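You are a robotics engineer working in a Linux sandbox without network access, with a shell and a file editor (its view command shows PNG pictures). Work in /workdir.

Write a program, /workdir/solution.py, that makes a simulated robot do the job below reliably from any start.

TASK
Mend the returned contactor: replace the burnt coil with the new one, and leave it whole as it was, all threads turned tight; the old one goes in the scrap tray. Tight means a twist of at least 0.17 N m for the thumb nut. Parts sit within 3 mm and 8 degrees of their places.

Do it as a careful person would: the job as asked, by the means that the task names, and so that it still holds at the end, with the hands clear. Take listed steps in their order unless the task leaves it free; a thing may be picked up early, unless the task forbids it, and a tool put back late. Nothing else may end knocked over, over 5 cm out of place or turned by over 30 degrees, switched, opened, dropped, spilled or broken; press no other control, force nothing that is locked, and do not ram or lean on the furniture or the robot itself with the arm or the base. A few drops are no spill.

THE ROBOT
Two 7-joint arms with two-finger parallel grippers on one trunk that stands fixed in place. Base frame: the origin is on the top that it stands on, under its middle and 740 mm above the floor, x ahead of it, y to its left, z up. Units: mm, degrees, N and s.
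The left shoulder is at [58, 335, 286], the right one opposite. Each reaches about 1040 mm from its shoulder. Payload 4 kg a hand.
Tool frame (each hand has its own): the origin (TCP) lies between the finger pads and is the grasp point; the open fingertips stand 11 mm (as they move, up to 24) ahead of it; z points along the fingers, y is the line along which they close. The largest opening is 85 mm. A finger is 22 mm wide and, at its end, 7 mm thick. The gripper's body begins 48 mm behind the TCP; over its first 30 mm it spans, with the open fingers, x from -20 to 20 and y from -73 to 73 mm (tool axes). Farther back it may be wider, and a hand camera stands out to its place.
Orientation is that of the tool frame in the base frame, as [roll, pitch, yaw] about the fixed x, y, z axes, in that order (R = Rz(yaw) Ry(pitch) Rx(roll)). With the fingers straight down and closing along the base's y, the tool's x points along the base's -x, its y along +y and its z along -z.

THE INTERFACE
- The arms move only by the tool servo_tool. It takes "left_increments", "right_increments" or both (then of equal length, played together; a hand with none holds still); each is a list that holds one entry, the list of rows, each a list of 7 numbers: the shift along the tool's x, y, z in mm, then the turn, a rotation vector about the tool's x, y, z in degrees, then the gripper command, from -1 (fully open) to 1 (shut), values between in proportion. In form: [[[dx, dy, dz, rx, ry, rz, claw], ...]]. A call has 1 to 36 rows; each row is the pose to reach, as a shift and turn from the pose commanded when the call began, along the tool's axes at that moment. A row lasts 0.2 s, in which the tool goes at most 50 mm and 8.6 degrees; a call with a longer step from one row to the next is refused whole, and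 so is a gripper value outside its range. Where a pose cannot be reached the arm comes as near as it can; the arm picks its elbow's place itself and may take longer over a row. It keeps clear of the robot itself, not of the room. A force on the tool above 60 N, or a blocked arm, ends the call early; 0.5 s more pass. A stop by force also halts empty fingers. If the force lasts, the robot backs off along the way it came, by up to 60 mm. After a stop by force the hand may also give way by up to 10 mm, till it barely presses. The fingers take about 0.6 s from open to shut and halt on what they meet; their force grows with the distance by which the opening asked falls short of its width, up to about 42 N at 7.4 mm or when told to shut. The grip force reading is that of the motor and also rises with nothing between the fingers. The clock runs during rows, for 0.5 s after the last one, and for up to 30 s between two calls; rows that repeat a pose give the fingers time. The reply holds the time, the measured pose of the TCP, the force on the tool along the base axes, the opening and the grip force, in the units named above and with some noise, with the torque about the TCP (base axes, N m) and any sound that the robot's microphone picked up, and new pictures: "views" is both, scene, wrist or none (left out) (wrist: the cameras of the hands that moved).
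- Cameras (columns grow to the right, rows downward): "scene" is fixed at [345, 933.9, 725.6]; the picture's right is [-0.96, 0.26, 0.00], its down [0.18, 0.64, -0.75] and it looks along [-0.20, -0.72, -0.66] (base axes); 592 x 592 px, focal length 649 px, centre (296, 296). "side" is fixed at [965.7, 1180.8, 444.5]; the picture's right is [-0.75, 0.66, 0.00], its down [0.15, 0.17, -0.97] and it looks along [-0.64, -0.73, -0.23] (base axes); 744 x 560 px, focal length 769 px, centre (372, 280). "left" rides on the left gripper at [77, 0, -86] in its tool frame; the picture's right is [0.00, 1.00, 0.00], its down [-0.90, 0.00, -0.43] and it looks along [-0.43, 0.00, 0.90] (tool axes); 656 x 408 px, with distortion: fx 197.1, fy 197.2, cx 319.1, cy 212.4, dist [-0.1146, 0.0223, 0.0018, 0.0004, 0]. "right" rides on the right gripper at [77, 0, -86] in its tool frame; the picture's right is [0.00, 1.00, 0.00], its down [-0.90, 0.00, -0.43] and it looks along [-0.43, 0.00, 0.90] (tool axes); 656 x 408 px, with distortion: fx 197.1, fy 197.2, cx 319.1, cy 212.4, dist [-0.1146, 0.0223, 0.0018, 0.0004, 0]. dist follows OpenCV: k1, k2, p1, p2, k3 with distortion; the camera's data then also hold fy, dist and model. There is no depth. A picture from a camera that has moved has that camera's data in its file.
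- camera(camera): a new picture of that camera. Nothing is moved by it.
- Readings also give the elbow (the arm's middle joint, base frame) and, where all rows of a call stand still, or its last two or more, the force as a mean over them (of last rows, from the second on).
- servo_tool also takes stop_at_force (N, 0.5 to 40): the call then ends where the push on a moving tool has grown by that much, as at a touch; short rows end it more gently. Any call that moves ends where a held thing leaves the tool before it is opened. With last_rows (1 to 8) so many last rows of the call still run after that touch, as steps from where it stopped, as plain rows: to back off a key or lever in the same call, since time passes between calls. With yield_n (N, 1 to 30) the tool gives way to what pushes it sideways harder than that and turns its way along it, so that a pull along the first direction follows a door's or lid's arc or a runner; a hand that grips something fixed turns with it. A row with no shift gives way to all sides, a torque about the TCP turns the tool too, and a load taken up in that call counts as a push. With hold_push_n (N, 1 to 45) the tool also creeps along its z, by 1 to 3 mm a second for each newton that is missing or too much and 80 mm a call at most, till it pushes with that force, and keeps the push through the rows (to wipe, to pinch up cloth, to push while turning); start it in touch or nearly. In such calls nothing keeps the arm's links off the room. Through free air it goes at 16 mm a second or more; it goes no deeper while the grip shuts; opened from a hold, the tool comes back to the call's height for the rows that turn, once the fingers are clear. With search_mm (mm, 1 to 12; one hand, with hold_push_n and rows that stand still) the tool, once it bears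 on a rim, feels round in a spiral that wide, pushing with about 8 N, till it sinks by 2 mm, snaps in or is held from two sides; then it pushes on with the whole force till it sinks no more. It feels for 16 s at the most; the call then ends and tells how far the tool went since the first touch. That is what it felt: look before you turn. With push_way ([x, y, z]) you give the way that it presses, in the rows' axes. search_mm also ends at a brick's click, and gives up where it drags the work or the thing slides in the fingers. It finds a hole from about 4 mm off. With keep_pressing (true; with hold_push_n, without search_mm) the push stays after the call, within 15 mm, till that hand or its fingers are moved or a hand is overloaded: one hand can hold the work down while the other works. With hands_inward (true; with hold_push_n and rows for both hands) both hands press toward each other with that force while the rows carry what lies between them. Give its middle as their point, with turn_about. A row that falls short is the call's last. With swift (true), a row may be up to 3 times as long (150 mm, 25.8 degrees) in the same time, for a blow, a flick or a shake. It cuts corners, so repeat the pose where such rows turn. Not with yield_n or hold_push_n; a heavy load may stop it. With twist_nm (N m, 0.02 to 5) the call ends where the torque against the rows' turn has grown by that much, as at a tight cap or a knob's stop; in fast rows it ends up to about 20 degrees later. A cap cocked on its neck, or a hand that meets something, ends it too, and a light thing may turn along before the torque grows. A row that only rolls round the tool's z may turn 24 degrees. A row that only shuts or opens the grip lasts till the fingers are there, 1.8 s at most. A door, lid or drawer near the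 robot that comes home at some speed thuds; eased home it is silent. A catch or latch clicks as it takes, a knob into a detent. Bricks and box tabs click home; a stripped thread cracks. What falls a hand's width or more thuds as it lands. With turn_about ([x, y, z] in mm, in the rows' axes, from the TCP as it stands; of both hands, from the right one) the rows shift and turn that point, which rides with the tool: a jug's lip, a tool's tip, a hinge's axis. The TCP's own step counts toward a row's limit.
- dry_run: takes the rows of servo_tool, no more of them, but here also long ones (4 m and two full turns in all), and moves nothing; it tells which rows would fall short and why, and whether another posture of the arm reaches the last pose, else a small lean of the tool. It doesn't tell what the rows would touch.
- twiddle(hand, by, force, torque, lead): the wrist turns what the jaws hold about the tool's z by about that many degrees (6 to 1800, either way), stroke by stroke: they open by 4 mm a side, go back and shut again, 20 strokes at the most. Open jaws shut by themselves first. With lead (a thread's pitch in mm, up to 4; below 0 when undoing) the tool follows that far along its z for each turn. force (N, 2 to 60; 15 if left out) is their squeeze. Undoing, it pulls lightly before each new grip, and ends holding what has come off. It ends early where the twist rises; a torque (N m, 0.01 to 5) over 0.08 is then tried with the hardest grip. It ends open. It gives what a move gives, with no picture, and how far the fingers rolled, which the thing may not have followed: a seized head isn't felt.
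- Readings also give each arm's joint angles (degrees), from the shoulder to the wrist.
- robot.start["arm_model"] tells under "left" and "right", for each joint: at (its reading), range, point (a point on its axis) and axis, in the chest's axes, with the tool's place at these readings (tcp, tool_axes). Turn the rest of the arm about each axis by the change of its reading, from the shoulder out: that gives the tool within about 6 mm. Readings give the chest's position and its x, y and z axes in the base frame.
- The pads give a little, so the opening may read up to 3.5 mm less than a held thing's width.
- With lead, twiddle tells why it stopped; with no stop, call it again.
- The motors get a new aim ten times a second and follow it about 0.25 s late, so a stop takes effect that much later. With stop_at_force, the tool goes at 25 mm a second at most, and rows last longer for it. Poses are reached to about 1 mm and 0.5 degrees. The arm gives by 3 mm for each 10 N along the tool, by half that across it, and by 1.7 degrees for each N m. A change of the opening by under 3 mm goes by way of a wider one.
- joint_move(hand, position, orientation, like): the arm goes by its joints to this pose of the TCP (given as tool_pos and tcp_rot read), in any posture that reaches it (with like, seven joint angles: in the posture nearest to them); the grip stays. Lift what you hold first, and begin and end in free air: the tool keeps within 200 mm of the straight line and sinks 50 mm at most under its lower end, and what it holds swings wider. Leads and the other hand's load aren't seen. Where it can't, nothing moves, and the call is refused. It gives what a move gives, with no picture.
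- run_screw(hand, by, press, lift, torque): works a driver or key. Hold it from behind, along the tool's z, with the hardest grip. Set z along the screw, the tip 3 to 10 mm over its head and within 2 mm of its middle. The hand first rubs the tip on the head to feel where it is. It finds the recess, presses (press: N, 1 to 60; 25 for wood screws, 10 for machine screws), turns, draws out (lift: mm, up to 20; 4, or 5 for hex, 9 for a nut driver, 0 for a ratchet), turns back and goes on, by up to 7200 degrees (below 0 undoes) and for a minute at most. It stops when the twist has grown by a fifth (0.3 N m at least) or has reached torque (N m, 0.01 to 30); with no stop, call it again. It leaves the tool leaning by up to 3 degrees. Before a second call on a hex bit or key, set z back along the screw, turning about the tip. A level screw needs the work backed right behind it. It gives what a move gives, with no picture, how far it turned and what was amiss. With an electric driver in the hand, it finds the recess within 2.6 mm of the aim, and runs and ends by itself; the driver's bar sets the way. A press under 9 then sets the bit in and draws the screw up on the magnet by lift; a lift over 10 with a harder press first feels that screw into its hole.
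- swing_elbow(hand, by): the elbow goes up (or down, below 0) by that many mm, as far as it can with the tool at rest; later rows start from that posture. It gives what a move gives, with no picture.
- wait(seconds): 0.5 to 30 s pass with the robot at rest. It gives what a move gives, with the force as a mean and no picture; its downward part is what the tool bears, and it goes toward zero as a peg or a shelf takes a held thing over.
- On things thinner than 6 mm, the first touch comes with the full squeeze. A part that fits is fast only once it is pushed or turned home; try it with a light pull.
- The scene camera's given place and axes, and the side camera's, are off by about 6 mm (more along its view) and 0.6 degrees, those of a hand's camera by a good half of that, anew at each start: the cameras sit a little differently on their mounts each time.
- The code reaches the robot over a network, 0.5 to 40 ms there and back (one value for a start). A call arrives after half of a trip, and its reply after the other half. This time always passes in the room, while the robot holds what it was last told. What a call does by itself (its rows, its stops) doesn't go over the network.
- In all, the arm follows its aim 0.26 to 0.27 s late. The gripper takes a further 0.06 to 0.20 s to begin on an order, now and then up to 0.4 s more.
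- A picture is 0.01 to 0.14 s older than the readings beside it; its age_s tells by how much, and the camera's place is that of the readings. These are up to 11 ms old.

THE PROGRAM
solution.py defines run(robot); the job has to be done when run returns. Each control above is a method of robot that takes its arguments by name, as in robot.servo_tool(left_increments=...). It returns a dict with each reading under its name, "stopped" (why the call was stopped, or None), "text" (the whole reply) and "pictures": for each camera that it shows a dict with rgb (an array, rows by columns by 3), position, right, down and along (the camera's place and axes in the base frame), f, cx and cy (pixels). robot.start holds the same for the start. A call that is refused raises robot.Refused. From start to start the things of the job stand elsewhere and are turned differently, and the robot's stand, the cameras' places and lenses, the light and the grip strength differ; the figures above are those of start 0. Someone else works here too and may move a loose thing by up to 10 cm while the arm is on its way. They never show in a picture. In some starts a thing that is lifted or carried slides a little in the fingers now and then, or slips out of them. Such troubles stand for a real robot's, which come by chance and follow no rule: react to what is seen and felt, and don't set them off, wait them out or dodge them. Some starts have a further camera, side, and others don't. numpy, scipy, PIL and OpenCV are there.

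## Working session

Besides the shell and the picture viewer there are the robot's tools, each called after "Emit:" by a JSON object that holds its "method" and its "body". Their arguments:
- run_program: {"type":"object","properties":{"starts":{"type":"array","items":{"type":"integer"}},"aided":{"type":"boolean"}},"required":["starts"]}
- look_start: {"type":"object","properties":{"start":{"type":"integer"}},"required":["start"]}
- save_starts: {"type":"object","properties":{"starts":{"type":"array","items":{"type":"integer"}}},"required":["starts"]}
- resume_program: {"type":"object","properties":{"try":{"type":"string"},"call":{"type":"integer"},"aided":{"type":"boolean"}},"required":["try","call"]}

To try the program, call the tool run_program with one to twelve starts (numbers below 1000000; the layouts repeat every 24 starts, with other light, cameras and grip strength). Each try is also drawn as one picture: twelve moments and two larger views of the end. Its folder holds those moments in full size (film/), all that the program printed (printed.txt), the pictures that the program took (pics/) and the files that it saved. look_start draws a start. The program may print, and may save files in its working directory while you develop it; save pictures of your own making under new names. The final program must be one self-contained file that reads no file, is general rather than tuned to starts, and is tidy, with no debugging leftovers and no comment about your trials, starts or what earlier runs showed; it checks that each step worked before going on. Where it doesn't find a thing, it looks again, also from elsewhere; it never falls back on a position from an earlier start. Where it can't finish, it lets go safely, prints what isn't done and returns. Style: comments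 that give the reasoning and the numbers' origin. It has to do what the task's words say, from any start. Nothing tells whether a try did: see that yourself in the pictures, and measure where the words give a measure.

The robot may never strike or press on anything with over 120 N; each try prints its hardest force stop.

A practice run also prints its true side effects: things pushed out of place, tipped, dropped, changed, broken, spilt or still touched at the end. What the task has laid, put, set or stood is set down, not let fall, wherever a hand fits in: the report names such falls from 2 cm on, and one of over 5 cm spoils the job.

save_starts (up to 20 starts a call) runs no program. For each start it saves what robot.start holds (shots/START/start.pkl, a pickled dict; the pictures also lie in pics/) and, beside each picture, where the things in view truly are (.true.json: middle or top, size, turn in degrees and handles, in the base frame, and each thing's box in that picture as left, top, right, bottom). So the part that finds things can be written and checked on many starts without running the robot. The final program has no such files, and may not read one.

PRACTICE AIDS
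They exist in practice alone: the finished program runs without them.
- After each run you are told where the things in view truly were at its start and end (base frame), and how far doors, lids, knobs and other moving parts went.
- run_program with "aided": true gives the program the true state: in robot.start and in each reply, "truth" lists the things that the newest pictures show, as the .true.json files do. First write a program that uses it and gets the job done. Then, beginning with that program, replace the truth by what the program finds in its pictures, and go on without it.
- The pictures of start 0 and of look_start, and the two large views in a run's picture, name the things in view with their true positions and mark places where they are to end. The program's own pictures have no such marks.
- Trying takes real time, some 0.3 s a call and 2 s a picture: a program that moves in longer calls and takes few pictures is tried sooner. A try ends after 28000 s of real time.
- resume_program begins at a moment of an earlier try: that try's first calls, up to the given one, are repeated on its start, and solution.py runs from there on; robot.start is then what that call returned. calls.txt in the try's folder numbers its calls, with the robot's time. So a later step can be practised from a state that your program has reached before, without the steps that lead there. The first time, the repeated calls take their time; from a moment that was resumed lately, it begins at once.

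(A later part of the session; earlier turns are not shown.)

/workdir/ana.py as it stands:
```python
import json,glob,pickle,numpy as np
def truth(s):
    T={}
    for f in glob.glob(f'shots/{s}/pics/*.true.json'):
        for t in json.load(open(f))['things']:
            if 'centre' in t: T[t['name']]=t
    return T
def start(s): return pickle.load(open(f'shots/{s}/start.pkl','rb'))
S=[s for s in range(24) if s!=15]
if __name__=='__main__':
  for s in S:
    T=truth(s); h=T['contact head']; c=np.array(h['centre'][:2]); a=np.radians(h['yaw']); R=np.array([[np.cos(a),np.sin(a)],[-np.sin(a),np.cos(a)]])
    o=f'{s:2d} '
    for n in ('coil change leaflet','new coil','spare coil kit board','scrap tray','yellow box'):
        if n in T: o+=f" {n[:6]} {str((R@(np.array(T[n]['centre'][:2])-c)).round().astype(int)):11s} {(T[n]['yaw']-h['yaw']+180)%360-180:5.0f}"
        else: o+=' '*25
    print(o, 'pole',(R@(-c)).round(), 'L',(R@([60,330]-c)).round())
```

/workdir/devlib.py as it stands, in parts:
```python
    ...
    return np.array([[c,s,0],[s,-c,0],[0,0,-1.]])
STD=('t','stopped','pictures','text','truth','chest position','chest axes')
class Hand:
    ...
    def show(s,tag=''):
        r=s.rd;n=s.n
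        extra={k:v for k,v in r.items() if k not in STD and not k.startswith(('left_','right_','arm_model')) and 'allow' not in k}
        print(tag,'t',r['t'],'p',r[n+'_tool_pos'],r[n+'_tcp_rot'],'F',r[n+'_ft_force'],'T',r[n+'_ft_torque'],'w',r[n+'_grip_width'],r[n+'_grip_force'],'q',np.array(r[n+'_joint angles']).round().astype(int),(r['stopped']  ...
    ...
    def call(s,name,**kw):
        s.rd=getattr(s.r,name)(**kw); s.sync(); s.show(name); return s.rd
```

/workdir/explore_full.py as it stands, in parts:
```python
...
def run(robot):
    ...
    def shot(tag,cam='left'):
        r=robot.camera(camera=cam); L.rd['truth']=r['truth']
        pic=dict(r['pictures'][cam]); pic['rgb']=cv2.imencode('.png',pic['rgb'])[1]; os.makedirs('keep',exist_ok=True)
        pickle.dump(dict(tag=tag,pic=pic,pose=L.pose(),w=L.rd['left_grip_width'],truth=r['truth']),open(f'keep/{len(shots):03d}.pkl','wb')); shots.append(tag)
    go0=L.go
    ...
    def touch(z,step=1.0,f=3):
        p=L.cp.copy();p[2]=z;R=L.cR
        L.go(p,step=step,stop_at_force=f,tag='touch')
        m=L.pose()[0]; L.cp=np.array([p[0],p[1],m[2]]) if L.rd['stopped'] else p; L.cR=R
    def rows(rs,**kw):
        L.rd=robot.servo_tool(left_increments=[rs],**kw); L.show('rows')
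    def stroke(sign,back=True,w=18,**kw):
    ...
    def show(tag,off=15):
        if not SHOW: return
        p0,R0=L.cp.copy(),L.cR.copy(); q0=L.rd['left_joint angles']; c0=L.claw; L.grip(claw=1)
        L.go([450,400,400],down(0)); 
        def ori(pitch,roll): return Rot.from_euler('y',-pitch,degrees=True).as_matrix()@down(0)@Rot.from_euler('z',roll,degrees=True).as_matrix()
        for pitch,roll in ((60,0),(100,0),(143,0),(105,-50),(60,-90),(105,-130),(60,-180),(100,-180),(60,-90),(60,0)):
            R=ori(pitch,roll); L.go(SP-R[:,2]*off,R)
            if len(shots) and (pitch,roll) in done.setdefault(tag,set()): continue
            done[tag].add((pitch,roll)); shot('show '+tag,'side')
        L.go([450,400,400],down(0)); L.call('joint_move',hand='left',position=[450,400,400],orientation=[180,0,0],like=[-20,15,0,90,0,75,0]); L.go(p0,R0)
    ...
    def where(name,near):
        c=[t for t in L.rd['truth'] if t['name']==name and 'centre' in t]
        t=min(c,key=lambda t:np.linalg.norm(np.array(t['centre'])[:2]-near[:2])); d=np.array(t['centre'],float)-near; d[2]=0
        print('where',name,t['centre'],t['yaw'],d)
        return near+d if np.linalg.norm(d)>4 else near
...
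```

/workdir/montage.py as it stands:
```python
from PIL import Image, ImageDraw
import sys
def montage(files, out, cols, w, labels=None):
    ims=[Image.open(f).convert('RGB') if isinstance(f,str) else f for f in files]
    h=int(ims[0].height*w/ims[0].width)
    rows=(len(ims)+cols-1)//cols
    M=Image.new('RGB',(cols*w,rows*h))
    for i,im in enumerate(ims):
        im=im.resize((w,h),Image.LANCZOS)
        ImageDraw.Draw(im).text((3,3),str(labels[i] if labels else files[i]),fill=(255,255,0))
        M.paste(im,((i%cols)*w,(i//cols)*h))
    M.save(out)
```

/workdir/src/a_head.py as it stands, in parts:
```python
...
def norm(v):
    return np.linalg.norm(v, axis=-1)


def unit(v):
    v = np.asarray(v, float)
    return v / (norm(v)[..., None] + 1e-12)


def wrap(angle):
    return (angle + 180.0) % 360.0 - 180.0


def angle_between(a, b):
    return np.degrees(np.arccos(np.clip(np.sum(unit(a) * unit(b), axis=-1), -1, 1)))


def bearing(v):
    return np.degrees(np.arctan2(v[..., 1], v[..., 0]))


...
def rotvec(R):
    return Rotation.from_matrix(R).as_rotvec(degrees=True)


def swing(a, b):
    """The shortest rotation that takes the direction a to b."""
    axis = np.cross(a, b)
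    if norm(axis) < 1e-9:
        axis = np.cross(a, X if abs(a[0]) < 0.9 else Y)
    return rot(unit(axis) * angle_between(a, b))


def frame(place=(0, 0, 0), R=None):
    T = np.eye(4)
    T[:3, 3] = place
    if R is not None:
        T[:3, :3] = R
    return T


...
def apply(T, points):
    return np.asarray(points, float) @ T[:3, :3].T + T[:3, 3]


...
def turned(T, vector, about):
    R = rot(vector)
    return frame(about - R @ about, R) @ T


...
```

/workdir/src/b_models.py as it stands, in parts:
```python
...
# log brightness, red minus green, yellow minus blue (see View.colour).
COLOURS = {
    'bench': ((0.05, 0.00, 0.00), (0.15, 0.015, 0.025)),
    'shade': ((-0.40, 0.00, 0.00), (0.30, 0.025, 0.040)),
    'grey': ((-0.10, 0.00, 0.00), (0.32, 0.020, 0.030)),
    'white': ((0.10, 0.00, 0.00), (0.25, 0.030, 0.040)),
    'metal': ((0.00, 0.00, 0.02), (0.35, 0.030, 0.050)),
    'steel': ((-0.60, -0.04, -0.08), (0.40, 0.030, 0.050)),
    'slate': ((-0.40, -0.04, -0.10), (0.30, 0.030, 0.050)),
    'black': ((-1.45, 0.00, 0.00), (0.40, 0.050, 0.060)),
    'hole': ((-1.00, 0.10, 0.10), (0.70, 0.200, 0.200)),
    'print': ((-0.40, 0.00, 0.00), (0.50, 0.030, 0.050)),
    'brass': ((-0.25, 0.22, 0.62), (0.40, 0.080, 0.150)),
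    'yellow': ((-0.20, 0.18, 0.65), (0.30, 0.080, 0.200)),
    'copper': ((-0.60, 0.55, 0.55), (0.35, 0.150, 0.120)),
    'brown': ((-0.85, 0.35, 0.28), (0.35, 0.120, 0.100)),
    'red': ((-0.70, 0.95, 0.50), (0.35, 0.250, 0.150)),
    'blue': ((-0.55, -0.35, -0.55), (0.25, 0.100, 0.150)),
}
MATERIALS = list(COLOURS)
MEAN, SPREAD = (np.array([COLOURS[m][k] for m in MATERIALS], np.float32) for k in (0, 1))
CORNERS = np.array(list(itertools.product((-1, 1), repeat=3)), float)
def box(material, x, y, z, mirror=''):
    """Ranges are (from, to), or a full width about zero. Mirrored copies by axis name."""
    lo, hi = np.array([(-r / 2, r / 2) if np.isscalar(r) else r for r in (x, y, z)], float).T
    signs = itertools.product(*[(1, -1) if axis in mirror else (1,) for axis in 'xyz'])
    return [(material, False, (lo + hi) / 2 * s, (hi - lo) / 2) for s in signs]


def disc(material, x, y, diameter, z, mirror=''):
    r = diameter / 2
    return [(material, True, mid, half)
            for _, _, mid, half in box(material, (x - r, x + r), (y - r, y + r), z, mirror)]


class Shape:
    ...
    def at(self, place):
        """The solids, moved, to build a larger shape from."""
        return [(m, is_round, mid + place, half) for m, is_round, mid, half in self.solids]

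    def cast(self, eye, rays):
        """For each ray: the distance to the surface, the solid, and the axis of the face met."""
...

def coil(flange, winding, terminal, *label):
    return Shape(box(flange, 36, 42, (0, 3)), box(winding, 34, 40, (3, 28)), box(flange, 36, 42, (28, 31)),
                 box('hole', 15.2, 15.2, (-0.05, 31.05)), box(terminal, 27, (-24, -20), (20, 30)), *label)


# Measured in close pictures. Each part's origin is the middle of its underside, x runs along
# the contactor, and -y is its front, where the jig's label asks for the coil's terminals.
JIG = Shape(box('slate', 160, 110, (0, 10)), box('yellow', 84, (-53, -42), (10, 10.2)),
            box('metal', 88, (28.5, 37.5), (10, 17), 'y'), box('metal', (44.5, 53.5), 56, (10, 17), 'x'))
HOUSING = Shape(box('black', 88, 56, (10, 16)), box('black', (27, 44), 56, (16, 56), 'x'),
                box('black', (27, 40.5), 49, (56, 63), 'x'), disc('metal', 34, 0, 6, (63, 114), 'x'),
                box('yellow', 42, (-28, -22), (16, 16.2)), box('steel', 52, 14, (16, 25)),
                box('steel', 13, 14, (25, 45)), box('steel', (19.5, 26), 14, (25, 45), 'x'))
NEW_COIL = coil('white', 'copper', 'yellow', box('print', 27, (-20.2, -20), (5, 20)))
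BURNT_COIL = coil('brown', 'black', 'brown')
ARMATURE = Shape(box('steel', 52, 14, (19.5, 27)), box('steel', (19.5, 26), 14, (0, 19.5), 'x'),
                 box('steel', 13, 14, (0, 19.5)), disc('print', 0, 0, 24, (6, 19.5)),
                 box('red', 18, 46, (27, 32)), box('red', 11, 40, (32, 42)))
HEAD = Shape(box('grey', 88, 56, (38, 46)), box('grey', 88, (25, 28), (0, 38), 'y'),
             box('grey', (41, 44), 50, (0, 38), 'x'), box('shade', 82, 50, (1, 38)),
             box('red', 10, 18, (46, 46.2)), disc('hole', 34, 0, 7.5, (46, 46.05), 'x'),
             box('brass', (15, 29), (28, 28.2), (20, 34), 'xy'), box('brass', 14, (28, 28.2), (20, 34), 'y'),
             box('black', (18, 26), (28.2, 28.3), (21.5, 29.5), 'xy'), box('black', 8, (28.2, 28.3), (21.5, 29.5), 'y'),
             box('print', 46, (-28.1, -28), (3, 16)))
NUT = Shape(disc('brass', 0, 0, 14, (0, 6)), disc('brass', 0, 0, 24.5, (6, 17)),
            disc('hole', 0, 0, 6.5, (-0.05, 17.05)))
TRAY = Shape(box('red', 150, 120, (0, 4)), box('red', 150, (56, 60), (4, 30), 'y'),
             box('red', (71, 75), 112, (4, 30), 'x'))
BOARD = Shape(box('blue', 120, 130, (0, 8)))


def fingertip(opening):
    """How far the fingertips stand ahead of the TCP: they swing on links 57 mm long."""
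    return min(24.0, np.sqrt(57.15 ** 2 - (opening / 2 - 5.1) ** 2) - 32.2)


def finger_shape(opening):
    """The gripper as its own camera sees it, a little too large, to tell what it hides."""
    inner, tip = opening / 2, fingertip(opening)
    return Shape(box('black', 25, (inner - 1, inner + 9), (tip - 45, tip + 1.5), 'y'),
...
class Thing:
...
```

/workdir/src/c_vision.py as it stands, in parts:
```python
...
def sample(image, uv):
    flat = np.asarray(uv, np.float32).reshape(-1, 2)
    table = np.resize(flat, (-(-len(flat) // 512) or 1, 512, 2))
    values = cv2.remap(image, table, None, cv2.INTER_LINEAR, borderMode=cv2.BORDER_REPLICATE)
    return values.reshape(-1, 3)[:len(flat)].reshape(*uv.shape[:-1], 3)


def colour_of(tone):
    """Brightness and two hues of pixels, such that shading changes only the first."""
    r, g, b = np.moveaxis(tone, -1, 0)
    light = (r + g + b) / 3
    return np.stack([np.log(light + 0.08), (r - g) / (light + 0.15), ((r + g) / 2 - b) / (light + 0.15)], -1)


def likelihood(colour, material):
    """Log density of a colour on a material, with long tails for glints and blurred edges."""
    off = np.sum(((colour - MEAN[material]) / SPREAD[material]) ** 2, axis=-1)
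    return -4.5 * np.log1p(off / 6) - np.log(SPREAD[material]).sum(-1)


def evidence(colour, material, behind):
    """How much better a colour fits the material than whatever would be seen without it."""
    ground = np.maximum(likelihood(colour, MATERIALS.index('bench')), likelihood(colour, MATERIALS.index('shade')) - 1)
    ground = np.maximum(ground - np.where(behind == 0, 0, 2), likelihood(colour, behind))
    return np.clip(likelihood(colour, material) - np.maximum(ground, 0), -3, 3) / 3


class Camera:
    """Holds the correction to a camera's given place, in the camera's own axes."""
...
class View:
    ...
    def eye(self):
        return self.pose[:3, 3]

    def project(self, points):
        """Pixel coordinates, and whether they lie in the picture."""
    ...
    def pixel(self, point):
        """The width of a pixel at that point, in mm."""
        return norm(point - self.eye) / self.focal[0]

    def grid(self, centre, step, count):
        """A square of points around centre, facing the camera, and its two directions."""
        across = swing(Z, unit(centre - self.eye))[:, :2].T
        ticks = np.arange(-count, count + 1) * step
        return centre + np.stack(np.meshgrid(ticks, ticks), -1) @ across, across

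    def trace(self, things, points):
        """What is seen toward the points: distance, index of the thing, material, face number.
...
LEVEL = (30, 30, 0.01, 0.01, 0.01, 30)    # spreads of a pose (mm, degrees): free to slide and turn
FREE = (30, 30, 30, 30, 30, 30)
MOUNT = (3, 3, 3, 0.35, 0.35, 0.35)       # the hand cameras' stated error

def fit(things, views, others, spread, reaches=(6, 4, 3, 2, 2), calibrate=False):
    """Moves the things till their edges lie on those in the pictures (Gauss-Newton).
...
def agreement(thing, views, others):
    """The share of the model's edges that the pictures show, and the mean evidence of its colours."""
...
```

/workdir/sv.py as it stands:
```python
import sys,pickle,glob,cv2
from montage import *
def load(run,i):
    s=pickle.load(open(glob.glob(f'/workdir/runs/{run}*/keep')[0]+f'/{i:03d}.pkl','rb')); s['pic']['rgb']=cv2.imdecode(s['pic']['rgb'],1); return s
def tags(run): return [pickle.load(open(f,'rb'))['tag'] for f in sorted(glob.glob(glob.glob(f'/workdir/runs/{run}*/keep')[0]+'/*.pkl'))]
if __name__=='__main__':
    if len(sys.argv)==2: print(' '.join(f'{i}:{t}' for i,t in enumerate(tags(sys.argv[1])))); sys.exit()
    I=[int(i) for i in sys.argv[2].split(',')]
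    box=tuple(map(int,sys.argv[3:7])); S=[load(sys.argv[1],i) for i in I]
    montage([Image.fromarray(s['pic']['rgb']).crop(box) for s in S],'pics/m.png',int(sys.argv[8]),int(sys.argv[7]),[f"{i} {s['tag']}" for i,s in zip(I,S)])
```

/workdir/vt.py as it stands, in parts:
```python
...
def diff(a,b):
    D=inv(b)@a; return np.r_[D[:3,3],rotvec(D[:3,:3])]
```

View /workdir/pics/m.png

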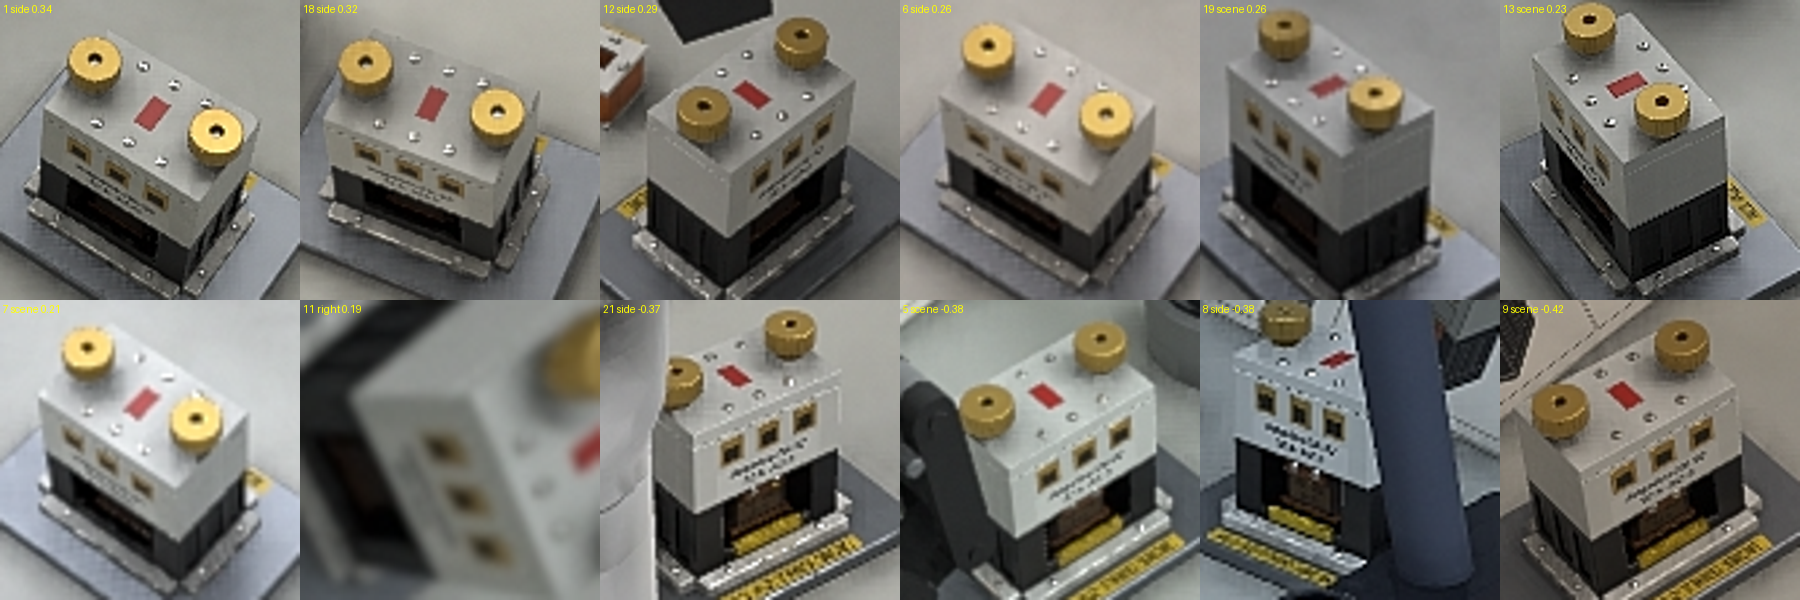

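```bash
cd /workdir; python3 - <<'E'
s=open('src/b_models.py').read()
a=s.index("COLOURS = {"); b=s.index("MATERIALS = list")
s=s[:a]+'''COLOURS = {
    'bench': ((0.02, 0.00, 0.00), (0.17, 0.015, 0.022)),
    'shade': ((-0.45, 0.00, 0.00), (0.30, 0.020, 0.030)),
    'grey': ((-0.08, 0.00, 0.00), (0.28, 0.015, 0.022)),
    'white': ((0.05, 0.01, 0.00), (0.25, 0.020, 0.028)),
    'metal': ((-0.25, 0.00, 0.00), (0.35, 0.018, 0.025)),
    'print': ((-0.45, 0.00, 0.00), (0.40, 0.030, 0.040)),
    'steel': ((-0.70, -0.02, -0.06), (0.40, 0.022, 0.032)),
    'slate': ((-0.45, -0.03, -0.08), (0.30, 0.018, 0.030)),
    'black': ((-1.35, 0.00, 0.00), (0.40, 0.035, 0.045)),
    'soot': ((-1.40, 0.08, 0.07), (0.35, 0.060, 0.060)),
    'hole': ((-1.10, 0.15, 0.20), (0.50, 0.200, 0.250)),
    'brass': ((-0.20, 0.18, 0.50), (0.40, 0.050, 0.120)),
    'yellow': ((-0.25, 0.12, 0.52), (0.30, 0.050, 0.160)),
    'copper': ((-0.70, 0.45, 0.42), (0.35, 0.150, 0.130)),
    'brown': ((-0.80, 0.27, 0.22), (0.35, 0.090, 0.080)),
    'red': ((-0.70, 0.80, 0.42), (0.42, 0.230, 0.130)),
    'blue': ((-0.50, -0.27, -0.56), (0.22, 0.070, 0.110)),
}
'''+s[b:]
a=s.index("def coil("); b=s.index("def fingertip")
s=s[:a]+'''def coil(flange, winding, terminal, *label):
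    return Shape(box(flange, 36, 42, (0, 3)), box(winding, 34, 40, (3, 28)), box(flange, 36, 42, (28, 31)),
                 box('hole', 15.2, 15.2, (-0.05, 31.05)), box(terminal, 27, (-24, -20), (20, 30)), *label)


# Measured in close pictures. Each part's origin is the middle of its underside, x runs along
# the contactor, and -y is its front, where the jig's label asks for the coil's terminals.
JIG = Shape(box('slate', 160, 110, (0, 10)), box('yellow', 84, (-53, -42), (10, 10.4)),
            box('metal', 88, (29, 37.5), (10, 17), 'y'), box('metal', (44.7, 53.5), 56, (10, 17), 'x'))
HOUSING = Shape(box('black', 88, 56, (10, 15)), box('black', (27, 44), 56, (15, 56), 'x'),
                box('black', (27, 40.4), 49, (56, 63), 'x'), disc('metal', 34, 0, 6, (63, 114), 'x'),
                box('yellow', 42, (-27.5, -23), (15, 20)), box('steel', 51.4, 14, (15, 25)),
                box('steel', 13, 14, (25, 45)), box('steel', (19.5, 25.7), 14, (25, 45), 'x'))
NEW_COIL = coil('white', 'copper', 'yellow', box('grey', 27, (-20.2, -20), (5, 20)))
BURNT_COIL = coil('brown', 'soot', 'brown')
ARMATURE = Shape(box('steel', 51.4, 14, (19.5, 27)), box('steel', (19.5, 25.7), 14, (0, 19.5), 'x'),
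                 box('steel', 13, 14, (0, 19.5)), disc('print', 0, 0, 24, (6.5, 19.5)),
                 box('red', 17, 45.6, (27, 32)), box('red', 10.2, 39.6, (32, 42.2)))
HEAD = Shape(box('grey', 88, 56, (38, 46)), box('grey', 88, (25, 28), (0, 38), 'y'),
             box('grey', (41, 44), 50, (0, 38), 'x'), box('shade', 82, 50, (1, 38)),
             box('red', 10, 18, (46, 46.2)), disc('hole', 34, 0, 7.5, (46, 46.05), 'x'),
             box('brass', (15, 29), (27.9, 28.05), (20.5, 34), 'xy'), box('brass', 14, (27.9, 28.05), (20.5, 34), 'y'),
             box('hole', (17.7, 26.3), (28, 28.1), (22, 30), 'xy'), box('hole', 8.6, (28, 28.1), (22, 30), 'y'),
             box('print', 46, (27.9, 28.05), (3, 15), 'y'))
NUT = Shape(disc('brass', 0, 0, 14, (0, 6)), disc('brass', 0, 0, 24.7, (6, 17)),
            disc('hole', 0, 0, 6.4, (-0.05, 17.05)))
TRAY = Shape(box('red', 150, 120, (0, 4)), box('red', 150, (56, 60), (4, 30), 'y'),
             box('red', (71, 75), 112, (4, 30), 'x'))
BOARD = Shape(box('blue', 120, 130, (0, 8)))
# The leaflet leans back on a stand. Its frame lies in the sheet; the patches are its drawings.
LEAFLET = Shape(box('white', 420, (0, 297), (-3, 0)), box('grey', (56, 189), (24, 108), (0, 0.1)),
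                disc('brass', 73, 66, 37, (0, 0.2)), disc('brass', 171, 66, 37, (0, 0.2)),
                box('red', (114.5, 129.5), (52, 80), (0, 0.2)), box('black', (-72, 17), (20, 62), (0, 0.1)),
                disc('brass', -54, 119, 21, (0, 0.2)), disc('brass', -6, 101, 21, (0, 0.2)),
                disc('brass', -120, 127, 23, (0, 0.2)), box('black', (-194, -120), (155, 195), (0, 0.1)))
LEAFLET_LEAN = rot(62 * X)


'''+s[b:]
open('src/b_models.py','w').write(s)
s=open('src/c_vision.py').read()
s=s.replace("MOUNT = (3, 3, 3,","MOUNT = (3, 3, 6,")
s=s.replace("""    return np.clip(likelihood(colour, material) - np.maximum(ground, 0), -3, 3) / 3
""","""    gain = likelihood(colour, material) - np.maximum(ground, 0)
    # A pale part on the pale bench tells nothing either way, so a small loss counts as none.
    return np.clip(gain - np.clip(gain, -1.5, 0), -3, 3) / 3
""")
s+='''

def grain(image):
    """The direction of the edges in a small picture, as a doubled angle times their clearness."""
    gx, gy = (cv2.Sobel(image, cv2.CV_32F, *d) / 4 for d in ((1, 0), (0, 1)))
    xx, yy, xy = ((a * b).sum(-1) for a, b in ((gx, gx), (gy, gy), (gx, gy)))
    floor = (0.15 * (image.mean(-1) + 0.2)) ** 2
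    return cv2.GaussianBlur(np.stack([xx - yy, 2 * xy], -1) / (xx + yy + floor)[..., None], (0, 0), 0.7)


def smoothed(view, centre, step):
    return cv2.GaussianBlur(view.tone, (0, 0), max(0.3, 0.4 * step / view.pixel(centre)))


def template_scores(shape, attitudes, view, others, centre, step, size, margin):
    """Slides a small drawing of the shape in each attitude over the picture around centre."""
    points, across = view.grid(centre, step, size + margin)
    uv, inside = view.project(points)
    depth, owner, behind, _ = view.trace(others, points)
    shown = inside & (depth > norm(centre - view.eye) - 0.5 * shape.radius) & (owner < len(others))
    tone = sample(smoothed(view, centre, step), uv)
    materials = np.unique(shape.material)
    layers = np.dstack([*(evidence(colour_of(tone), m, behind) for m in materials), grain(tone)]) * shown[..., None]
    side = 2 * size + 1
    patches = np.lib.stride_tricks.sliding_window_view(layers.astype(np.float32), (side, side), (0, 1))
    patches = patches.reshape((2 * margin + 1) ** 2, -1)

    rays = unit(view.grid(centre, step, size)[0].reshape(-1, 3) - view.eye)
    paint = np.random.default_rng(0).random((3 * len(MATERIALS) + 1, 3), np.float32)
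    drawings = []
    for R in attitudes:
        far, solid, axis = shape.cast((view.eye - centre) @ R + shape.centre, rays @ R)
        material = np.where(np.isfinite(far), shape.material[solid], -1).reshape(side, side)
        edges = grain(paint[np.where(material < 0, -1, 3 * material + axis.reshape(side, side))])
        # Edges are scaled so that a busy drawing has no advantage over a plain one.
        edges *= 2 * size / (np.sqrt((edges ** 2).sum()) + 1e-6)
        drawings.append(np.concatenate([material == materials[:, None, None], np.moveaxis(edges, -1, 0)]).ravel())
    return (patches @ np.array(drawings, np.float32).T).reshape(2 * margin + 1, 2 * margin + 1, -1), across


def propose(shape, attitudes, views, others, centre, radius, supports, count):
    """The best few poses of a shape that rests at one of the heights in supports near centre."""
    size = 15
    step = shape.radius / (size - 1)
    ticks = np.arange(-radius, radius + 1, step)
    drops = np.array([-((shape.hull - shape.centre) @ R[2]).min() for R in attitudes])
    places = np.array(list(itertools.product(centre[0] + ticks, centre[1] + ticks, supports)))
    places = places[:, None] + drops[:, None] * Z
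    centre = places.mean((0, 1))
    margin = min(22, int(np.abs(places - centre).max() / step) + 2)
    total = np.zeros(places.shape[:2])
    for view in views:
        if view.project(centre)[1]:
            scores, across = template_scores(shape, attitudes, view, others, centre, step, size, margin)
            rays, toward = places - view.eye, centre - view.eye
            on_grid = (rays * (toward @ toward / (rays @ toward))[..., None] - toward) @ across.T
            cell = np.clip(np.rint(on_grid / step).astype(int) + margin, 0, 2 * margin)
            total += scores[cell[..., 1], cell[..., 0], np.arange(len(attitudes))]
    poses = []
    for a in np.argsort(-total.max(0)):
        R, place = attitudes[a], places[total[:, a].argmax(), a]
        pose = frame(place - R @ shape.centre, R)
        if len(poses) < count and all(norm(rotvec(R.T @ p[:3, :3])) > 25 for p in poses):
            poses.append(pose)
    return poses, total.max() / size ** 2


def seeds(telltales, size, height, views, others, centre, radius):
    """Places where unexplained patches of the telltale colours show, the strongest first."""
    step = max(4.0, size / 6)
    ticks = np.arange(-radius, radius + 1, step)
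    points = np.stack([*np.meshgrid(centre[0] + ticks, centre[1] + ticks), np.full((len(ticks),) * 2, height)], -1)
    maps = []
    for view in views:
        uv, inside = view.project(points)
        _, owner, behind, _ = view.trace(others, points)
        colour = colour_of(sample(view.tone, uv))
        # What belongs to a known thing is no news, and neither is the blur along its rim.
        signs = [weight * evidence(colour, MATERIALS.index(m), 0) * ~grown(behind == MATERIALS.index(m), 2)
                 for m, weight in telltales.items()]
        busy = np.isin(owner, [i for i, t in enumerate(others) if t.shape is LEAFLET]) | (owner >= len(others))
        sign = np.maximum(np.max(signs, axis=0), 0) * (inside & ~grown(busy, 2))
        # A patch much larger than the thing is something else.
        maps.append(np.maximum(0, cv2.GaussianBlur(sign, (0, 0), 0.35 * size / step)
                               - cv2.GaussianBlur(sign, (0, 0), 1.2 * size / step)))
    strength = np.max(maps, axis=0) + np.mean(maps, axis=0)
    window = np.ones((int(2 * size / step) | 1,) * 2)
    peaks = (strength >= cv2.dilate(strength, window)) & (strength > 0.01)
    return points[peaks][np.argsort(-strength[peaks])]


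def grown(mask, cells):
    return cv2.dilate(mask.astype(np.uint8), np.ones((2 * cells + 1,) * 2)).astype(bool)
'''
open('src/c_vision.py','w').write(s)
E
cat > t4.py <<'E'
from vt import *
from ana import *
WHOLE=Shape(JIG.solids,HOUSING.solids,HEAD.at(56*Z),NUT.at([34,0,102]),NUT.at([-34,0,102]))
yaws=lambda R,step=15,top=360:[rot(a*Z)@R for a in range(0,top,step)]
I=np.eye(3)
for s in S:
    d=start(s); T=truth(s); V=[]
    for c,p in d['pictures'].items():
        near=[Thing('f',finger_shape(85),frame(d[h+'_tool_pos'],Rotation.from_euler('xyz',d[h+'_tcp_rot'],degrees=True).as_matrix())) for h in('left','right')]
        V.append(View(p,Camera(),near))
    t0=time.time(); out=f'{s:2d} '; known=[]
    for name,sh,att,tell,size,h in (('repair jig',WHOLE,yaws(I),{'brass':1,'slate':.1},45,110),('coil change leaflet',LEAFLET,yaws(LEAFLET_LEAN,10),{'brass':1},70,60),('scrap tray',TRAY,yaws(I,15,180),{'red':1},90,15),('spare coil kit board',BOARD,yaws(I,15,180),{'blue':1},80,8)):
        P=seeds(tell,size,h,V,known,[300,150],650); res=[]
        for p in P[:4]:
            poses,sc=propose(sh,att,V,known,p,.6*sh.radius if sh is not LEAFLET else 220,[0],1)
            th=Thing(name,sh,poses[0]); fit([th],V,known,LEVEL,(6,4,2)); res.append((sc,*agreement(th,V,known),th))
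        if not res: out+=' none'; continue
        res.sort(key=lambda r:-r[0]); sc,e,c,th=res[0]
        t=T.get(name); err=f"{norm(th.centre[:2]-t['centre'][:2]):3.0f} {wrap(bearing(th.pose[:3,0])-t['yaw']):4.0f}" if t else '  ?    ?'
        out+=f"| {name[:5]} {err} s{sc:4.1f} e{e:.2f} c{c:5.2f} 2nd{res[1][0] if len(res)>1 else 0:4.1f} "
        if sc>1: known.append(th)
    print(out,f'{time.time()-t0:.1f}s')
E
python3 t4.py
```

```text
 0 | repai   2    1 s 2.3 e0.46 c 0.12 2nd 2.1 | coil    ?    ? s 0.6 e0.16 c-0.06 2nd 0.5 | scrap   4   -2 s 8.4 e0.40 c 0.67 2nd 0.3 | spare   3    2 s 4.6 e0.45 c 0.58 2nd-0.1  2.2s
 1 | repai   7   -1 s 4.4 e0.48 c 0.28 2nd 0.4 | coil   19   -0 s 1.3 e0.40 c 0.06 2nd 0.9 | scrap  10 -179 s 7.9 e0.44 c 0.69 2nd-2.5 | spare  11  -90 s 8.5 e0.42 c 0.74 2nd-0.9  2.6s
 2 | repai   ?    ? s 0.0 e0.12 c-0.29 2nd-0.3 | coil    ?    ? s 1.0 e0.15 c-0.16 2nd 0.7 | scrap   ?    ? s 0.9 e0.28 c-0.14 2nd-1.0 | spare   8  -90 s 2.9 e0.46 c 0.51 2nd-1.1  2.2s
 3 | repai   4    1 s 4.0 e0.44 c 0.10 2nd-0.6 | coil   37    4 s 1.6 e0.28 c 0.02 2nd 1.2 | scrap   ?    ? s 8.0 e0.45 c 0.81 2nd-3.1 | spare   7  -90 s 5.1 e0.37 c 0.25 2nd-3.2  2.5s
 4 | repai   6   -0 s 2.7 e0.61 c 0.28 2nd 1.8 | coil  531  170 s 1.5 e0.13 c-0.05 2nd 0.9 | scrap   4  179 s 4.7 e0.46 c 0.59 2nd-2.0 | spare   ?    ? s 1.6 e0.40 c 0.18 2nd-1.0  2.3s
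 5 | repai   ?    ? s 1.6 e0.45 c-0.01 2nd 0.3 | coil    ?    ? s 0.9 e0.04 c-0.05 2nd 0.8 | scrap   ?    ? s 3.0 e0.29 c 0.08 2nd-0.3 | spare   2   -1 s 4.9 e0.54 c 0.70 2nd-0.5  2.3s
 6 | repai   1   -0 s 4.4 e0.53 c 0.21 2nd-0.8 | coil   26   -1 s 1.2 e0.41 c 0.12 2nd 1.0 | scrap   0  180 s 8.3 e0.51 c 0.68 2nd-1.9 | spare   2 -180 s 7.2 e0.55 c 0.49 2nd-1.6  2.6s
 7 | repai   3    0 s 4.6 e0.52 c 0.28 2nd 4.5 | coil   21   -0 s 1.2 e0.49 c 0.11 2nd 1.0 | scrap   6 -179 s 8.9 e0.46 c 0.73 2nd-3.3 | spare   8  180 s 8.5 e0.46 c 0.67 2nd-1.3  2.7s
 8 | repai   8    2 s 3.1 e0.41 c 0.13 2nd 1.8 | coil   13    0 s 1.2 e0.38 c 0.03 2nd 1.1 | scrap   ?    ? s 5.4 e0.35 c 0.55 2nd-2.6 | spare   ?    ? s-0.3 e0.24 c-0.36 2nd-0.4  2.3s
 9 | repai   3   -0 s 4.7 e0.64 c 0.25 2nd 0.3 | coil   24    0 s 0.9 e0.40 c 0.10 2nd 0.8 | scrap   4  179 s 6.4 e0.47 c 0.66 2nd 0.8 | spare   1  180 s 8.1 e0.61 c 0.68 2nd-0.9  2.5s
10 | repai 401   41 s-0.2 e0.25 c-0.33 2nd-0.3 | coil  565   35 s 1.2 e0.08 c-0.08 2nd 1.2 | scrap   ?    ? s 4.6 e0.50 c 0.64 2nd-0.6 | spare  11   90 s 3.0 e0.34 c 0.10 2nd-2.0  2.3s
11 | repai   1    0 s 3.7 e0.38 c 0.06 2nd 0.2 | coil   26   -7 s 1.2 e0.23 c 0.02 2nd 1.1 | scrap   ?    ? s 4.4 e0.42 c 0.59 2nd-1.1 | spare  12  -93 s 5.7 e0.26 c 0.39 2nd-1.5  2.4s
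12 | repai   2   -1 s 4.6 e0.44 c 0.18 2nd-0.3 | coil   32   -4 s 1.2 e0.33 c 0.04 2nd 0.8 | scrap   6  180 s 5.2 e0.40 c 0.46 2nd 1.0 | spare   4 -180 s 6.3 e0.47 c 0.72 2nd-0.5  2.4s
13 | repai   5   -1 s 3.0 e0.50 c 0.23 2nd 1.2 | coil   24   -1 s 1.1 e0.47 c 0.14 2nd 1.0 | scrap   ?    ? s 5.4 e0.41 c 0.57 2nd-2.0 | spare   ?    ? s 2.2 e0.48 c 0.20 2nd-0.2  2.1s
14 | repai 512   21 s 0.1 e0.14 c-0.31 2nd-0.1 | coil    ?    ? s 0.9 e0.07 c-0.07 2nd 0.7 | scrap   6    1 s 6.6 e0.43 c 0.68 2nd-0.0 | spare  11    1 s 4.3 e0.34 c 0.52 2nd-0.1  2.2s
16 | repai 300 -178 s-0.1 e0.24 c-0.55 2nd-0.2 | coil  462  169 s 1.1 e0.17 c-0.09 2nd 1.1 | scrap   ?    ? s 3.6 e0.51 c 0.46 2nd-3.5 | spare   ?    ? s-1.4 e0.12 c-0.82 2nd-1.4  2.2s
17 | repai   3   -1 s 4.3 e0.45 c 0.16 2nd 3.9 | coil   23   -0 s 1.7 e0.35 c 0.14 2nd 1.0 | scrap   ?    ? s 5.7 e0.51 c 0.70 2nd-1.4 | spare   8 -179 s 4.0 e0.40 c 0.12 2nd-1.3  2.6s
18 | repai   ?    ? s-0.1 e0.09 c-0.15 2nd-0.2 | coil    ?    ? s 1.1 e0.12 c-0.09 2nd 0.7 | scrap   ?    ? s 3.0 e0.32 c 0.27 2nd-0.6 | spare   ?    ? s 3.7 e0.33 c 0.50 2nd 0.2  2.2s
19 | repai   5   -1 s 3.8 e0.43 c 0.18 2nd-1.2 | coil   27   -4 s 1.3 e0.29 c 0.03 2nd 1.1 | scrap  11  179 s 3.8 e0.34 c 0.37 2nd-2.4 | spare  15  179 s 6.0 e0.41 c 0.60 2nd-2.4  2.6s
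20 | repai   3    1 s 3.3 e0.55 c 0.13 2nd 2.9 | coil   28    1 s 1.1 e0.34 c 0.05 2nd 0.9 | scrap   ?    ? s 5.3 e0.27 c 0.60 2nd-1.9 | spare   4  180 s 3.9 e0.55 c 0.39 2nd-1.3  2.6s
21 | repai   3   -0 s 2.9 e0.51 c 0.09 2nd 0.2 | coil  568  151 s 1.1 e0.08 c-0.07 2nd 1.0 | scrap   ?    ? s 3.2 e0.42 c 0.40 2nd-2.3 | spare   ?    ? s 1.3 e0.49 c 0.25 2nd 0.0  2.5s
22 | repai 102 -168 s 0.1 e0.14 c-0.22 2nd-0.5 | coil  545  164 s 1.3 e0.08 c-0.04 2nd 1.1 | scrap   ?    ? s 2.0 e0.37 c 0.14 2nd-2.6 | spare   ?    ? s 1.6 e0.48 c 0.17 2nd-0.7  2.3s
23 | repai   4    0 s 4.7 e0.55 c 0.22 2nd 4.6 | coil   17   -6 s 1.0 e0.32 c 0.04 2nd 0.9 | scrap   9 -177 s 8.9 e0.44 c 0.71 2nd-2.1 | spare   2 -179 s 5.7 e0.52 c 0.34 2nd-0.7  2.6s
```

```bash
cd /workdir; cat > src/d_arm.py <<'E'


# ---------------------------------------------------------------------------
# The arms: reach, clearance and motion.
# ---------------------------------------------------------------------------

UPPER_ARM, FOREARM, HAND = 421.0, 314.0, 309.5    # link lengths, from the arm model
MAX_TILT = 52                                     # beyond this the hand's body meets the bench


class Mishap(Exception):
    """A step went wrong in a way that a fresh look and another try may put right."""


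class Stuck(Exception):
    """The job cannot be finished."""


def down(heading):
    """Fingers straight down, with the camera (the tool's x) toward that bearing."""
    return rot(heading * Z) @ np.diag([1.0, -1.0, -1.0])


def backed(tool, distance):
    return tool @ frame(-distance * Z)


def rod(start, end, radius):
    """A link of the robot as a thing."""
    start, length = np.asarray(start, float), norm(np.subtract(end, start))
    shape = Shape(disc('grey', 0, 0, 2 * radius, (0, length)))
    return Thing('robot', shape, frame(start, swing(Z, unit(end - start))))


# The stand between the arms: foot, clamp and leaning pole, measured in the room's pictures.
STAND = [rod((0, 0, 0), (0, 0, 70), 50), rod((-95, 0, 100), (80, 0, 100), 36), rod((0, 0, 70), (-175, 0, 900), 28)]


def hand_spheres(opening):
    """Rows of x, y, z and radius that enclose the hand, in the tool frame."""
    inner, tip = opening / 2, fingertip(opening)
    half = [(x, inner + 3.5, tip - z, 3.7) for x in (-7.3, 0, 7.3) for z in (3.7, 11, 20, 30)]
    half += [(x, inner + 10, tip - z, 5.5) for x in (-5, 5) for z in (11, 22, 34)]
    half += [(0, inner + 12, tip - 50, 17), (0, 30 + 0.6 * inner, -55, 19), (0, 45, -78, 21), (0, 16, -68, 21),
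             (22, 22, -100, 22), (-22, 22, -100, 22), (65, 25, -152, 25)]
    body = [(83, 0, -100, 25), (60, 0, -115, 18), (-45, 0, -96, 25)] + [(0, 0, -z, 47) for z in range(124, 320, 31)]
    return np.vstack([half, np.array(half) * (1, -1, 1, 1), body])


def load_spheres(shape):
    """Spheres that fill a held part's bounding box, in its own frame."""
    radius = 6.0
    ticks = [np.linspace(-h, h, int(h / 5) + 2) for h in shape.size / 2 - radius]
    points = shape.centre + np.array(list(itertools.product(*ticks)))
    points = points[shape.distance(points) < 2]
    return np.c_[points, np.full(len(points), radius)]


def gaps(points, radii, things):
    """For each row of spheres, the least distance to any of the things."""
    least = np.full(len(points), 200.0)
    for thing in things:
        local, shape = apply(inv(thing.pose), points), thing.shape
        gap = norm(np.maximum(np.abs(local - shape.centre) - shape.size / 2, 0)) - radii
        close = gap < 25
        gap[close] = shape.distance(local[close]) - np.broadcast_to(radii, gap.shape)[close]
        least = np.minimum(least, gap.min(-1))
    return least


class Arm:
    def __init__(self, cell, name):
        self.cell, self.name, self.camera = cell, name, Camera()
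        self.shoulder = self.joint_points()[1]
        self.column = rod(self.shoulder * (1, 1, 0), self.shoulder + 55 * Z, 56)
        self.aim, self.opening = self.pose, 85.0
        self.held = self.hold = None    # the part in the fingers, and its pose in the tool frame

    def reading(self, key):
        return np.array(self.cell.reply[f'{self.name}_{key}'], float)

    @property
    def pose(self):
        return frame(self.reading('tool_pos'),
                     Rotation.from_euler('xyz', self.reading('tcp_rot'), degrees=True).as_matrix())

    def joint_points(self):
        start = self.cell.robot.start
        model, T = start['arm_model'][self.name], frame(start['chest position'], np.transpose(start['chest axes']))
        points = []
        for point, axis, at, now in zip(model['point'], model['axis'], model['at'], self.reading('joint angles')):
            points.append(apply(T, point))
            T = T @ turned(np.eye(4), unit(axis) * (now - at), np.array(point))
        return points

    def links(self):
        """The moving links as they stand now, without the fingers."""
        _, shoulder, _, elbow, _, wrist, _ = self.joint_points()
        over = 45 * unit(elbow - shoulder)
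        palm, camera, behind = apply(self.pose, [(0, 0, -80), (108, 0, -115), (-70, 0, -115)])
        return [rod(shoulder, elbow + over, 55), rod(elbow, wrist + 40 * unit(wrist - elbow), 50),
                rod(wrist, palm, 50), rod(camera, behind, 45)]

    def fingers(self):
        return Thing('robot', finger_shape(self.reading('grip_width')), self.pose)

    # -- what the arm can do ------------------------------------------------

    def posture(self, tools):
        """Elbow, wrist, last joint's angle and room to the joint limits, with the elbow kept up."""
        x, z = tools[:, :3, 0], tools[:, :3, 2]
        wrist = tools[:, :3, 3] - HAND * z
        line = wrist - self.shoulder
        span, side = norm(line), unit(np.cross(Z, line))
        lift = np.arccos(np.clip((UPPER_ARM ** 2 + span ** 2 - FOREARM ** 2) / (2 * UPPER_ARM * span), -1, 1))[:, None]
        elbow = self.shoulder + UPPER_ARM * (np.cos(lift) * unit(line) + np.sin(lift) * np.cross(unit(line), side))
        forearm = unit(wrist - elbow)
        hinge, bend = unit(np.cross(forearm, z)), angle_between(forearm, z)
        roll = np.degrees(np.arctan2(np.sum(x * hinge, -1), np.sum(x * np.cross(z, hinge), -1)))
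        tilt = angle_between(z, -Z)
        # The elbow's range allows a span of 243 to 735 mm, the wrist bends by 117 degrees at most,
        # and a nearly straight wrist would have to spin to follow a tilt.
        room = np.min([(span - 250) / 3, (728 - span) / 3, 112 - bend, bend - np.minimum(tilt + 2, 15),
                       125 - angle_between(hinge, side), 168 - np.abs(roll), 170 - np.abs(bearing(line)),
                       (MAX_TILT - tilt) * 5, (norm(line[:, :2]) - 170) / 3], axis=0)
        return elbow, wrist, roll, room

    def spheres(self, tools, opening, load=None):
        local = hand_spheres(opening) if load is None else np.vstack([hand_spheres(opening), load])
        return local[:, :3] @ tools[:, :3, :3].transpose(0, 2, 1) + tools[:, None, :3, 3], local[:, 3]

    def link_spheres(self, tools):
        elbow, wrist, _, _ = self.posture(tools)
        t = np.linspace(0.15, 1, 7)[:, None]
        return np.hstack([a[:, None] + t * (b - a)[:, None] for a, b in ((elbow, wrist), (self.shoulder[None], elbow))]), 50.0

    def clearance(self, tools, opening, things, load=None):
        """The least gap between the arm at each tool pose and the bench, the stand or the things."""
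        fixed = [*STAND, *things, self.other.column]
        points, radii = self.spheres(tools, opening, load)
        return np.min([(points[..., 2] - radii).min(1), gaps(points, radii, [*fixed, self.column]),
                       gaps(*self.link_spheres(tools), fixed)], axis=0)

    @property
    def other(self):
        return next(arm for arm in self.cell.arms if arm is not self)

    def polar(self, tool):
        """Bearing and distance from the shoulder, height, tilt and roll. Moving evenly in these
        keeps the hand off its own column and the last joint inside its range."""
        line = tool[:3, 3] - self.shoulder * (1, 1, 0)
        R = rot(-bearing(line) * Z) @ tool[:3, :3]
        lean = swing(-Z, R[:, 2])
        roll = bearing(lean.T @ R[:, 0])
        roll += 360 * np.round((self.posture(tool[None])[2][0] - roll) / 360)
        return np.array([bearing(line), norm(line[:2]), line[2], *rotvec(lean)[:2], roll])

    def from_polar(self, polar):
        turn, distance, height, lean_x, lean_y, roll = polar
        return frame(self.shoulder * (1, 1, 0), rot(turn * Z)) @ frame((distance, 0, height),
                                                                     rot((lean_x, lean_y, 0)) @ down(roll))

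    def leg(self, a, b, stride, turn, eased=False):
        """Tool poses from polar a to b, at most stride mm and turn degrees apart."""
        d = b - a
        length = norm([np.radians(d[0]) * max(a[1], b[1]), d[1], d[2]])
        angle = abs(d[0] + d[5]) + norm(d[3:5]) + abs(d[0]) * np.radians(max(norm(a[3:5]), norm(b[3:5])))
        speeds = np.ones(int(max(length / stride, angle / turn)) + 1)
        if eased:
            speeds = np.r_[0.3, 0.7, speeds[1:], 0.7, 0.3]
        return [self.from_polar(a + d * s) for s in np.cumsum(speeds) / speeds.sum()]

    def route(self, goal):
        """Polar waypoints to the goal: straight, else as low over things as will do, else round them."""
        things = [*self.cell.things_but(self.held), *self.other.links(), self.other.fingers()]
        load = None
        if self.held:
            load = load_spheres(self.held.shape)
            load[:, :3] = apply(self.hold, load[:, :3])
        opening = max(self.opening, self.reading('grip_width'))
        ends = np.array([self.aim, goal])
        slack, end_gaps = min(0, self.posture(ends)[3].min()) - 3, self.clearance(ends, opening, things, load)

        def free(a, b):
            tools = np.array([self.from_polar(a), *self.leg(a, b, 12, 6)])
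            _, _, roll, room = self.posture(tools)
            if room.min() < slack or np.abs(np.diff(roll)).max() > 45:
                return False
            # Near either end the way may be as tight as that end is.
            off = norm(tools[:, None, :3, 3] - ends[:, :3, 3]) + angle_between(tools[:, None, :3, 0], ends[:, :3, 0]) / 2
            needed = np.minimum(14, (np.minimum(end_gaps, 14) - 2 + off / 25).min(1))
            return (self.clearance(tools, opening, things, load) >= needed).all()

        def raised(polar, height):
            return np.r_[polar[:2], max(polar[2], height), polar[3:]]

        a, b = self.polar(self.aim), self.polar(goal)
        heights = [h for h in (0, 110, 150, 190, 240, 310, 380) if h == 0 or h > min(a[2], b[2])]
        ways = [[a, b]] * bool(abs(a[2] - b[2]) < 30 or norm(ends[0, :2, 3] - ends[1, :2, 3]) < 30)
        ways += [[a, raised(a, h or b[2]), raised(b, h or a[2]), b] for h in heights]
        chance = np.random.default_rng(1)
        for k in range(150):
            mix, height = chance.random(6), chance.choice(heights)
            via = a + mix * (b - a) + chance.normal(size=6) * (10, 70, 0, 0, 0, 50) * (0.3 + k / 100)
            via[3:5] *= chance.random() < 0.5
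            ways.append([a, raised(a, height * (k % 2)), raised(via, height), raised(b, height * (k % 4 < 2)), b])
        for way in ways:
            legs = [(p, q) for p, q in zip(way, way[1:]) if np.abs(p - q).max() > 1e-3]
            if all(free(p, q) for p, q in legs):
                return legs
        return None

    # -- moving -------------------------------------------------------------

    def send(self, rows, **options):
        """One servo call. Returns why it stopped early, or None."""
        rows = np.array(rows, float)
        self.aim = self.aim @ frame(rows[-1, :3], rot(rows[-1, 3:6]))
        self.opening = rows[-1, 6]
        rows[:, 6] = np.clip(1 - 2 * rows[:, 6] / 85, -1, 1)
        reply = self.cell.call('servo_tool', **{f'{self.name}_increments': [rows.tolist()]}, **options)
        short = any('out of reach' in key for key in reply)
        if reply['stopped'] or short:
            self.aim = self.pose
        if self.held:
            self.held.pose = self.pose @ self.hold
            # Fingers that hold nothing close to the opening asked, well under the part's width.
            if self.reading('grip_width') < self.opening + 3 or 'left the tool' in str(reply['stopped']):
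                self.cell.check_grip(self)
        if short:
            self.raise_elbow()
            raise Mishap(f'the {self.name} arm fell short of a pose')
        return reply['stopped']

    def follow(self, tools, **options):
        while tools:
            steps = [inv(self.aim) @ tool for tool in tools[:36]]
            rows = [[*step[:3, 3], *rotvec(step[:3, :3]), self.opening] for step in steps]
            # Rotation vectors wrap at half a turn, so a call ends before that.
            rows = list(itertools.takewhile(lambda row: norm(row[3:6]) < 150, rows))
            stopped = self.send(rows, **options)
            if stopped:
                return stopped
            tools = tools[len(rows):]
        return None

    def raise_elbow(self):
        """The servo lets the elbow wander as the hand turns; planning counts on it being up."""
        if abs(self.reading('joint angles')[2]) > 12:
            self.cell.call('swing_elbow', hand=self.name, by=300)
            self.aim = self.pose

    def travel(self, goal):
        self.cell.make_way(self, [goal])
        if abs(self.reading('joint angles')[2]) > 35:
            self.raise_elbow()
        legs = self.route(goal)
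        if legs is None:
            raise Mishap(f'the {self.name} arm has no free way')
        tools = [tool for a, b in legs for tool in self.leg(a, b, 42, 7.8, eased=True)]
        if self.follow(tools + [goal]):
            raise Mishap(f'the {self.name} arm was stopped on its way')

    def settle(self, goal, within=0.3):
        """The arm reaches poses to about 1 mm but reads them to 0.1, so the rest is made up."""
        for _ in range(4):
            left = inv(self.pose) @ goal
            if norm(left[:3, 3]) < within and norm(rotvec(left[:3, :3])) < within:
                break
            self.aim = self.pose
            self.slide(goal, 5, pause=2)
        self.aim = goal

    def slide(self, goal, stride, force=None, pause=0):
        """Moves straight, stride mm a row. With a force (N), stops at a touch and says so."""
        start, step = self.aim, inv(self.aim) @ goal
        turn = rotvec(step[:3, :3])
        count = int(max(norm(step[:3, 3]) / stride, norm(turn) / 5)) + 1
        tools = [start @ frame(step[:3, 3] * s, rot(turn * s)) for s in np.arange(1, count + 1) / count]
        return bool(self.follow(tools + [goal] * pause, **({'stop_at_force': force} if force else {})))

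    def set_fingers(self, opening):
        self.send([[0, 0, 0, 0, 0, 0, min(opening, 85)]] * 2)
        return float(self.reading('grip_width'))

    def look(self):
        picture = self.cell.robot.camera(camera=self.name)['pictures'][self.name]
        near = [self.fingers(), self.other.fingers(), *self.other.links(), *self.cell.fixtures()]
        if self.held:
            near.append(Thing('held', self.held.shape, self.pose @ self.hold))
        return View(picture, self.camera, near)
E
python3 - <<'E'
from ana import *
d=start(0); print(d['arm_model']['left'], d['chest axes'], list(d))
E
```

```text
{'at': [-26.36, 18.76, 17.85, 80.48, -5.72, 81.63, -135.84], 'range': [[-175.0, 175.0], [-126.0, 126.0], [-175.0, 175.0], [2.0, 145.0], [-175.0, 175.0], [-117.0, 117.0], [-175.0, 175.0]], 'point': [[60.0, 330.0, -128.3], [57.6, 334.8, 0.0], [115.4, 370.6, 199.2], [180.4, 396.0, 397.8], [332.7, 535.0, 366.9], [408.0, 607.9, 351.5], [408.2, 607.8, 184.0]], 'axis': [[0.0, 0.0, -1.0], [-0.4439, 0.8961, 0.0], [0.2882, 0.1428, 0.9469], [-0.6827, 0.724, 0.0986], [0.7099, 0.6891, -0.1453], [-0.6965, 0.7175, 0.0], [0.0002, 0.0001, -1.0]], 'slides': [False, False, False, False, False, False, False], 'tcp': [408.2, 607.8, 42.0], 'tool_axes': [[-1.0, 0.0002, -0.0002], [0.0002, 1.0, 0.0001], [0.0002, 0.0001, -1.0]]} [[1.0, -0.0002, 0.0], [0.0002, 1.0, 0.0], [0.0, 0.0, 1.0]] ['stopped', 'text', 't', 'left_tool_pos', 'left_tcp_rot', 'left_ft_force', 'left_ft_torque', 'left_grip_width', 'left_grip_force', 'left_joint angles', 'left_elbow', 'right_tool_pos', 'right_tcp_rot', 'right_ft_force', 'right_ft_torque', 'right_grip_width', 'right_grip_force', 'right_joint angles', 'right_elbow', 'chest position', 'chest axes', 'pictures', 'arm_model']
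```

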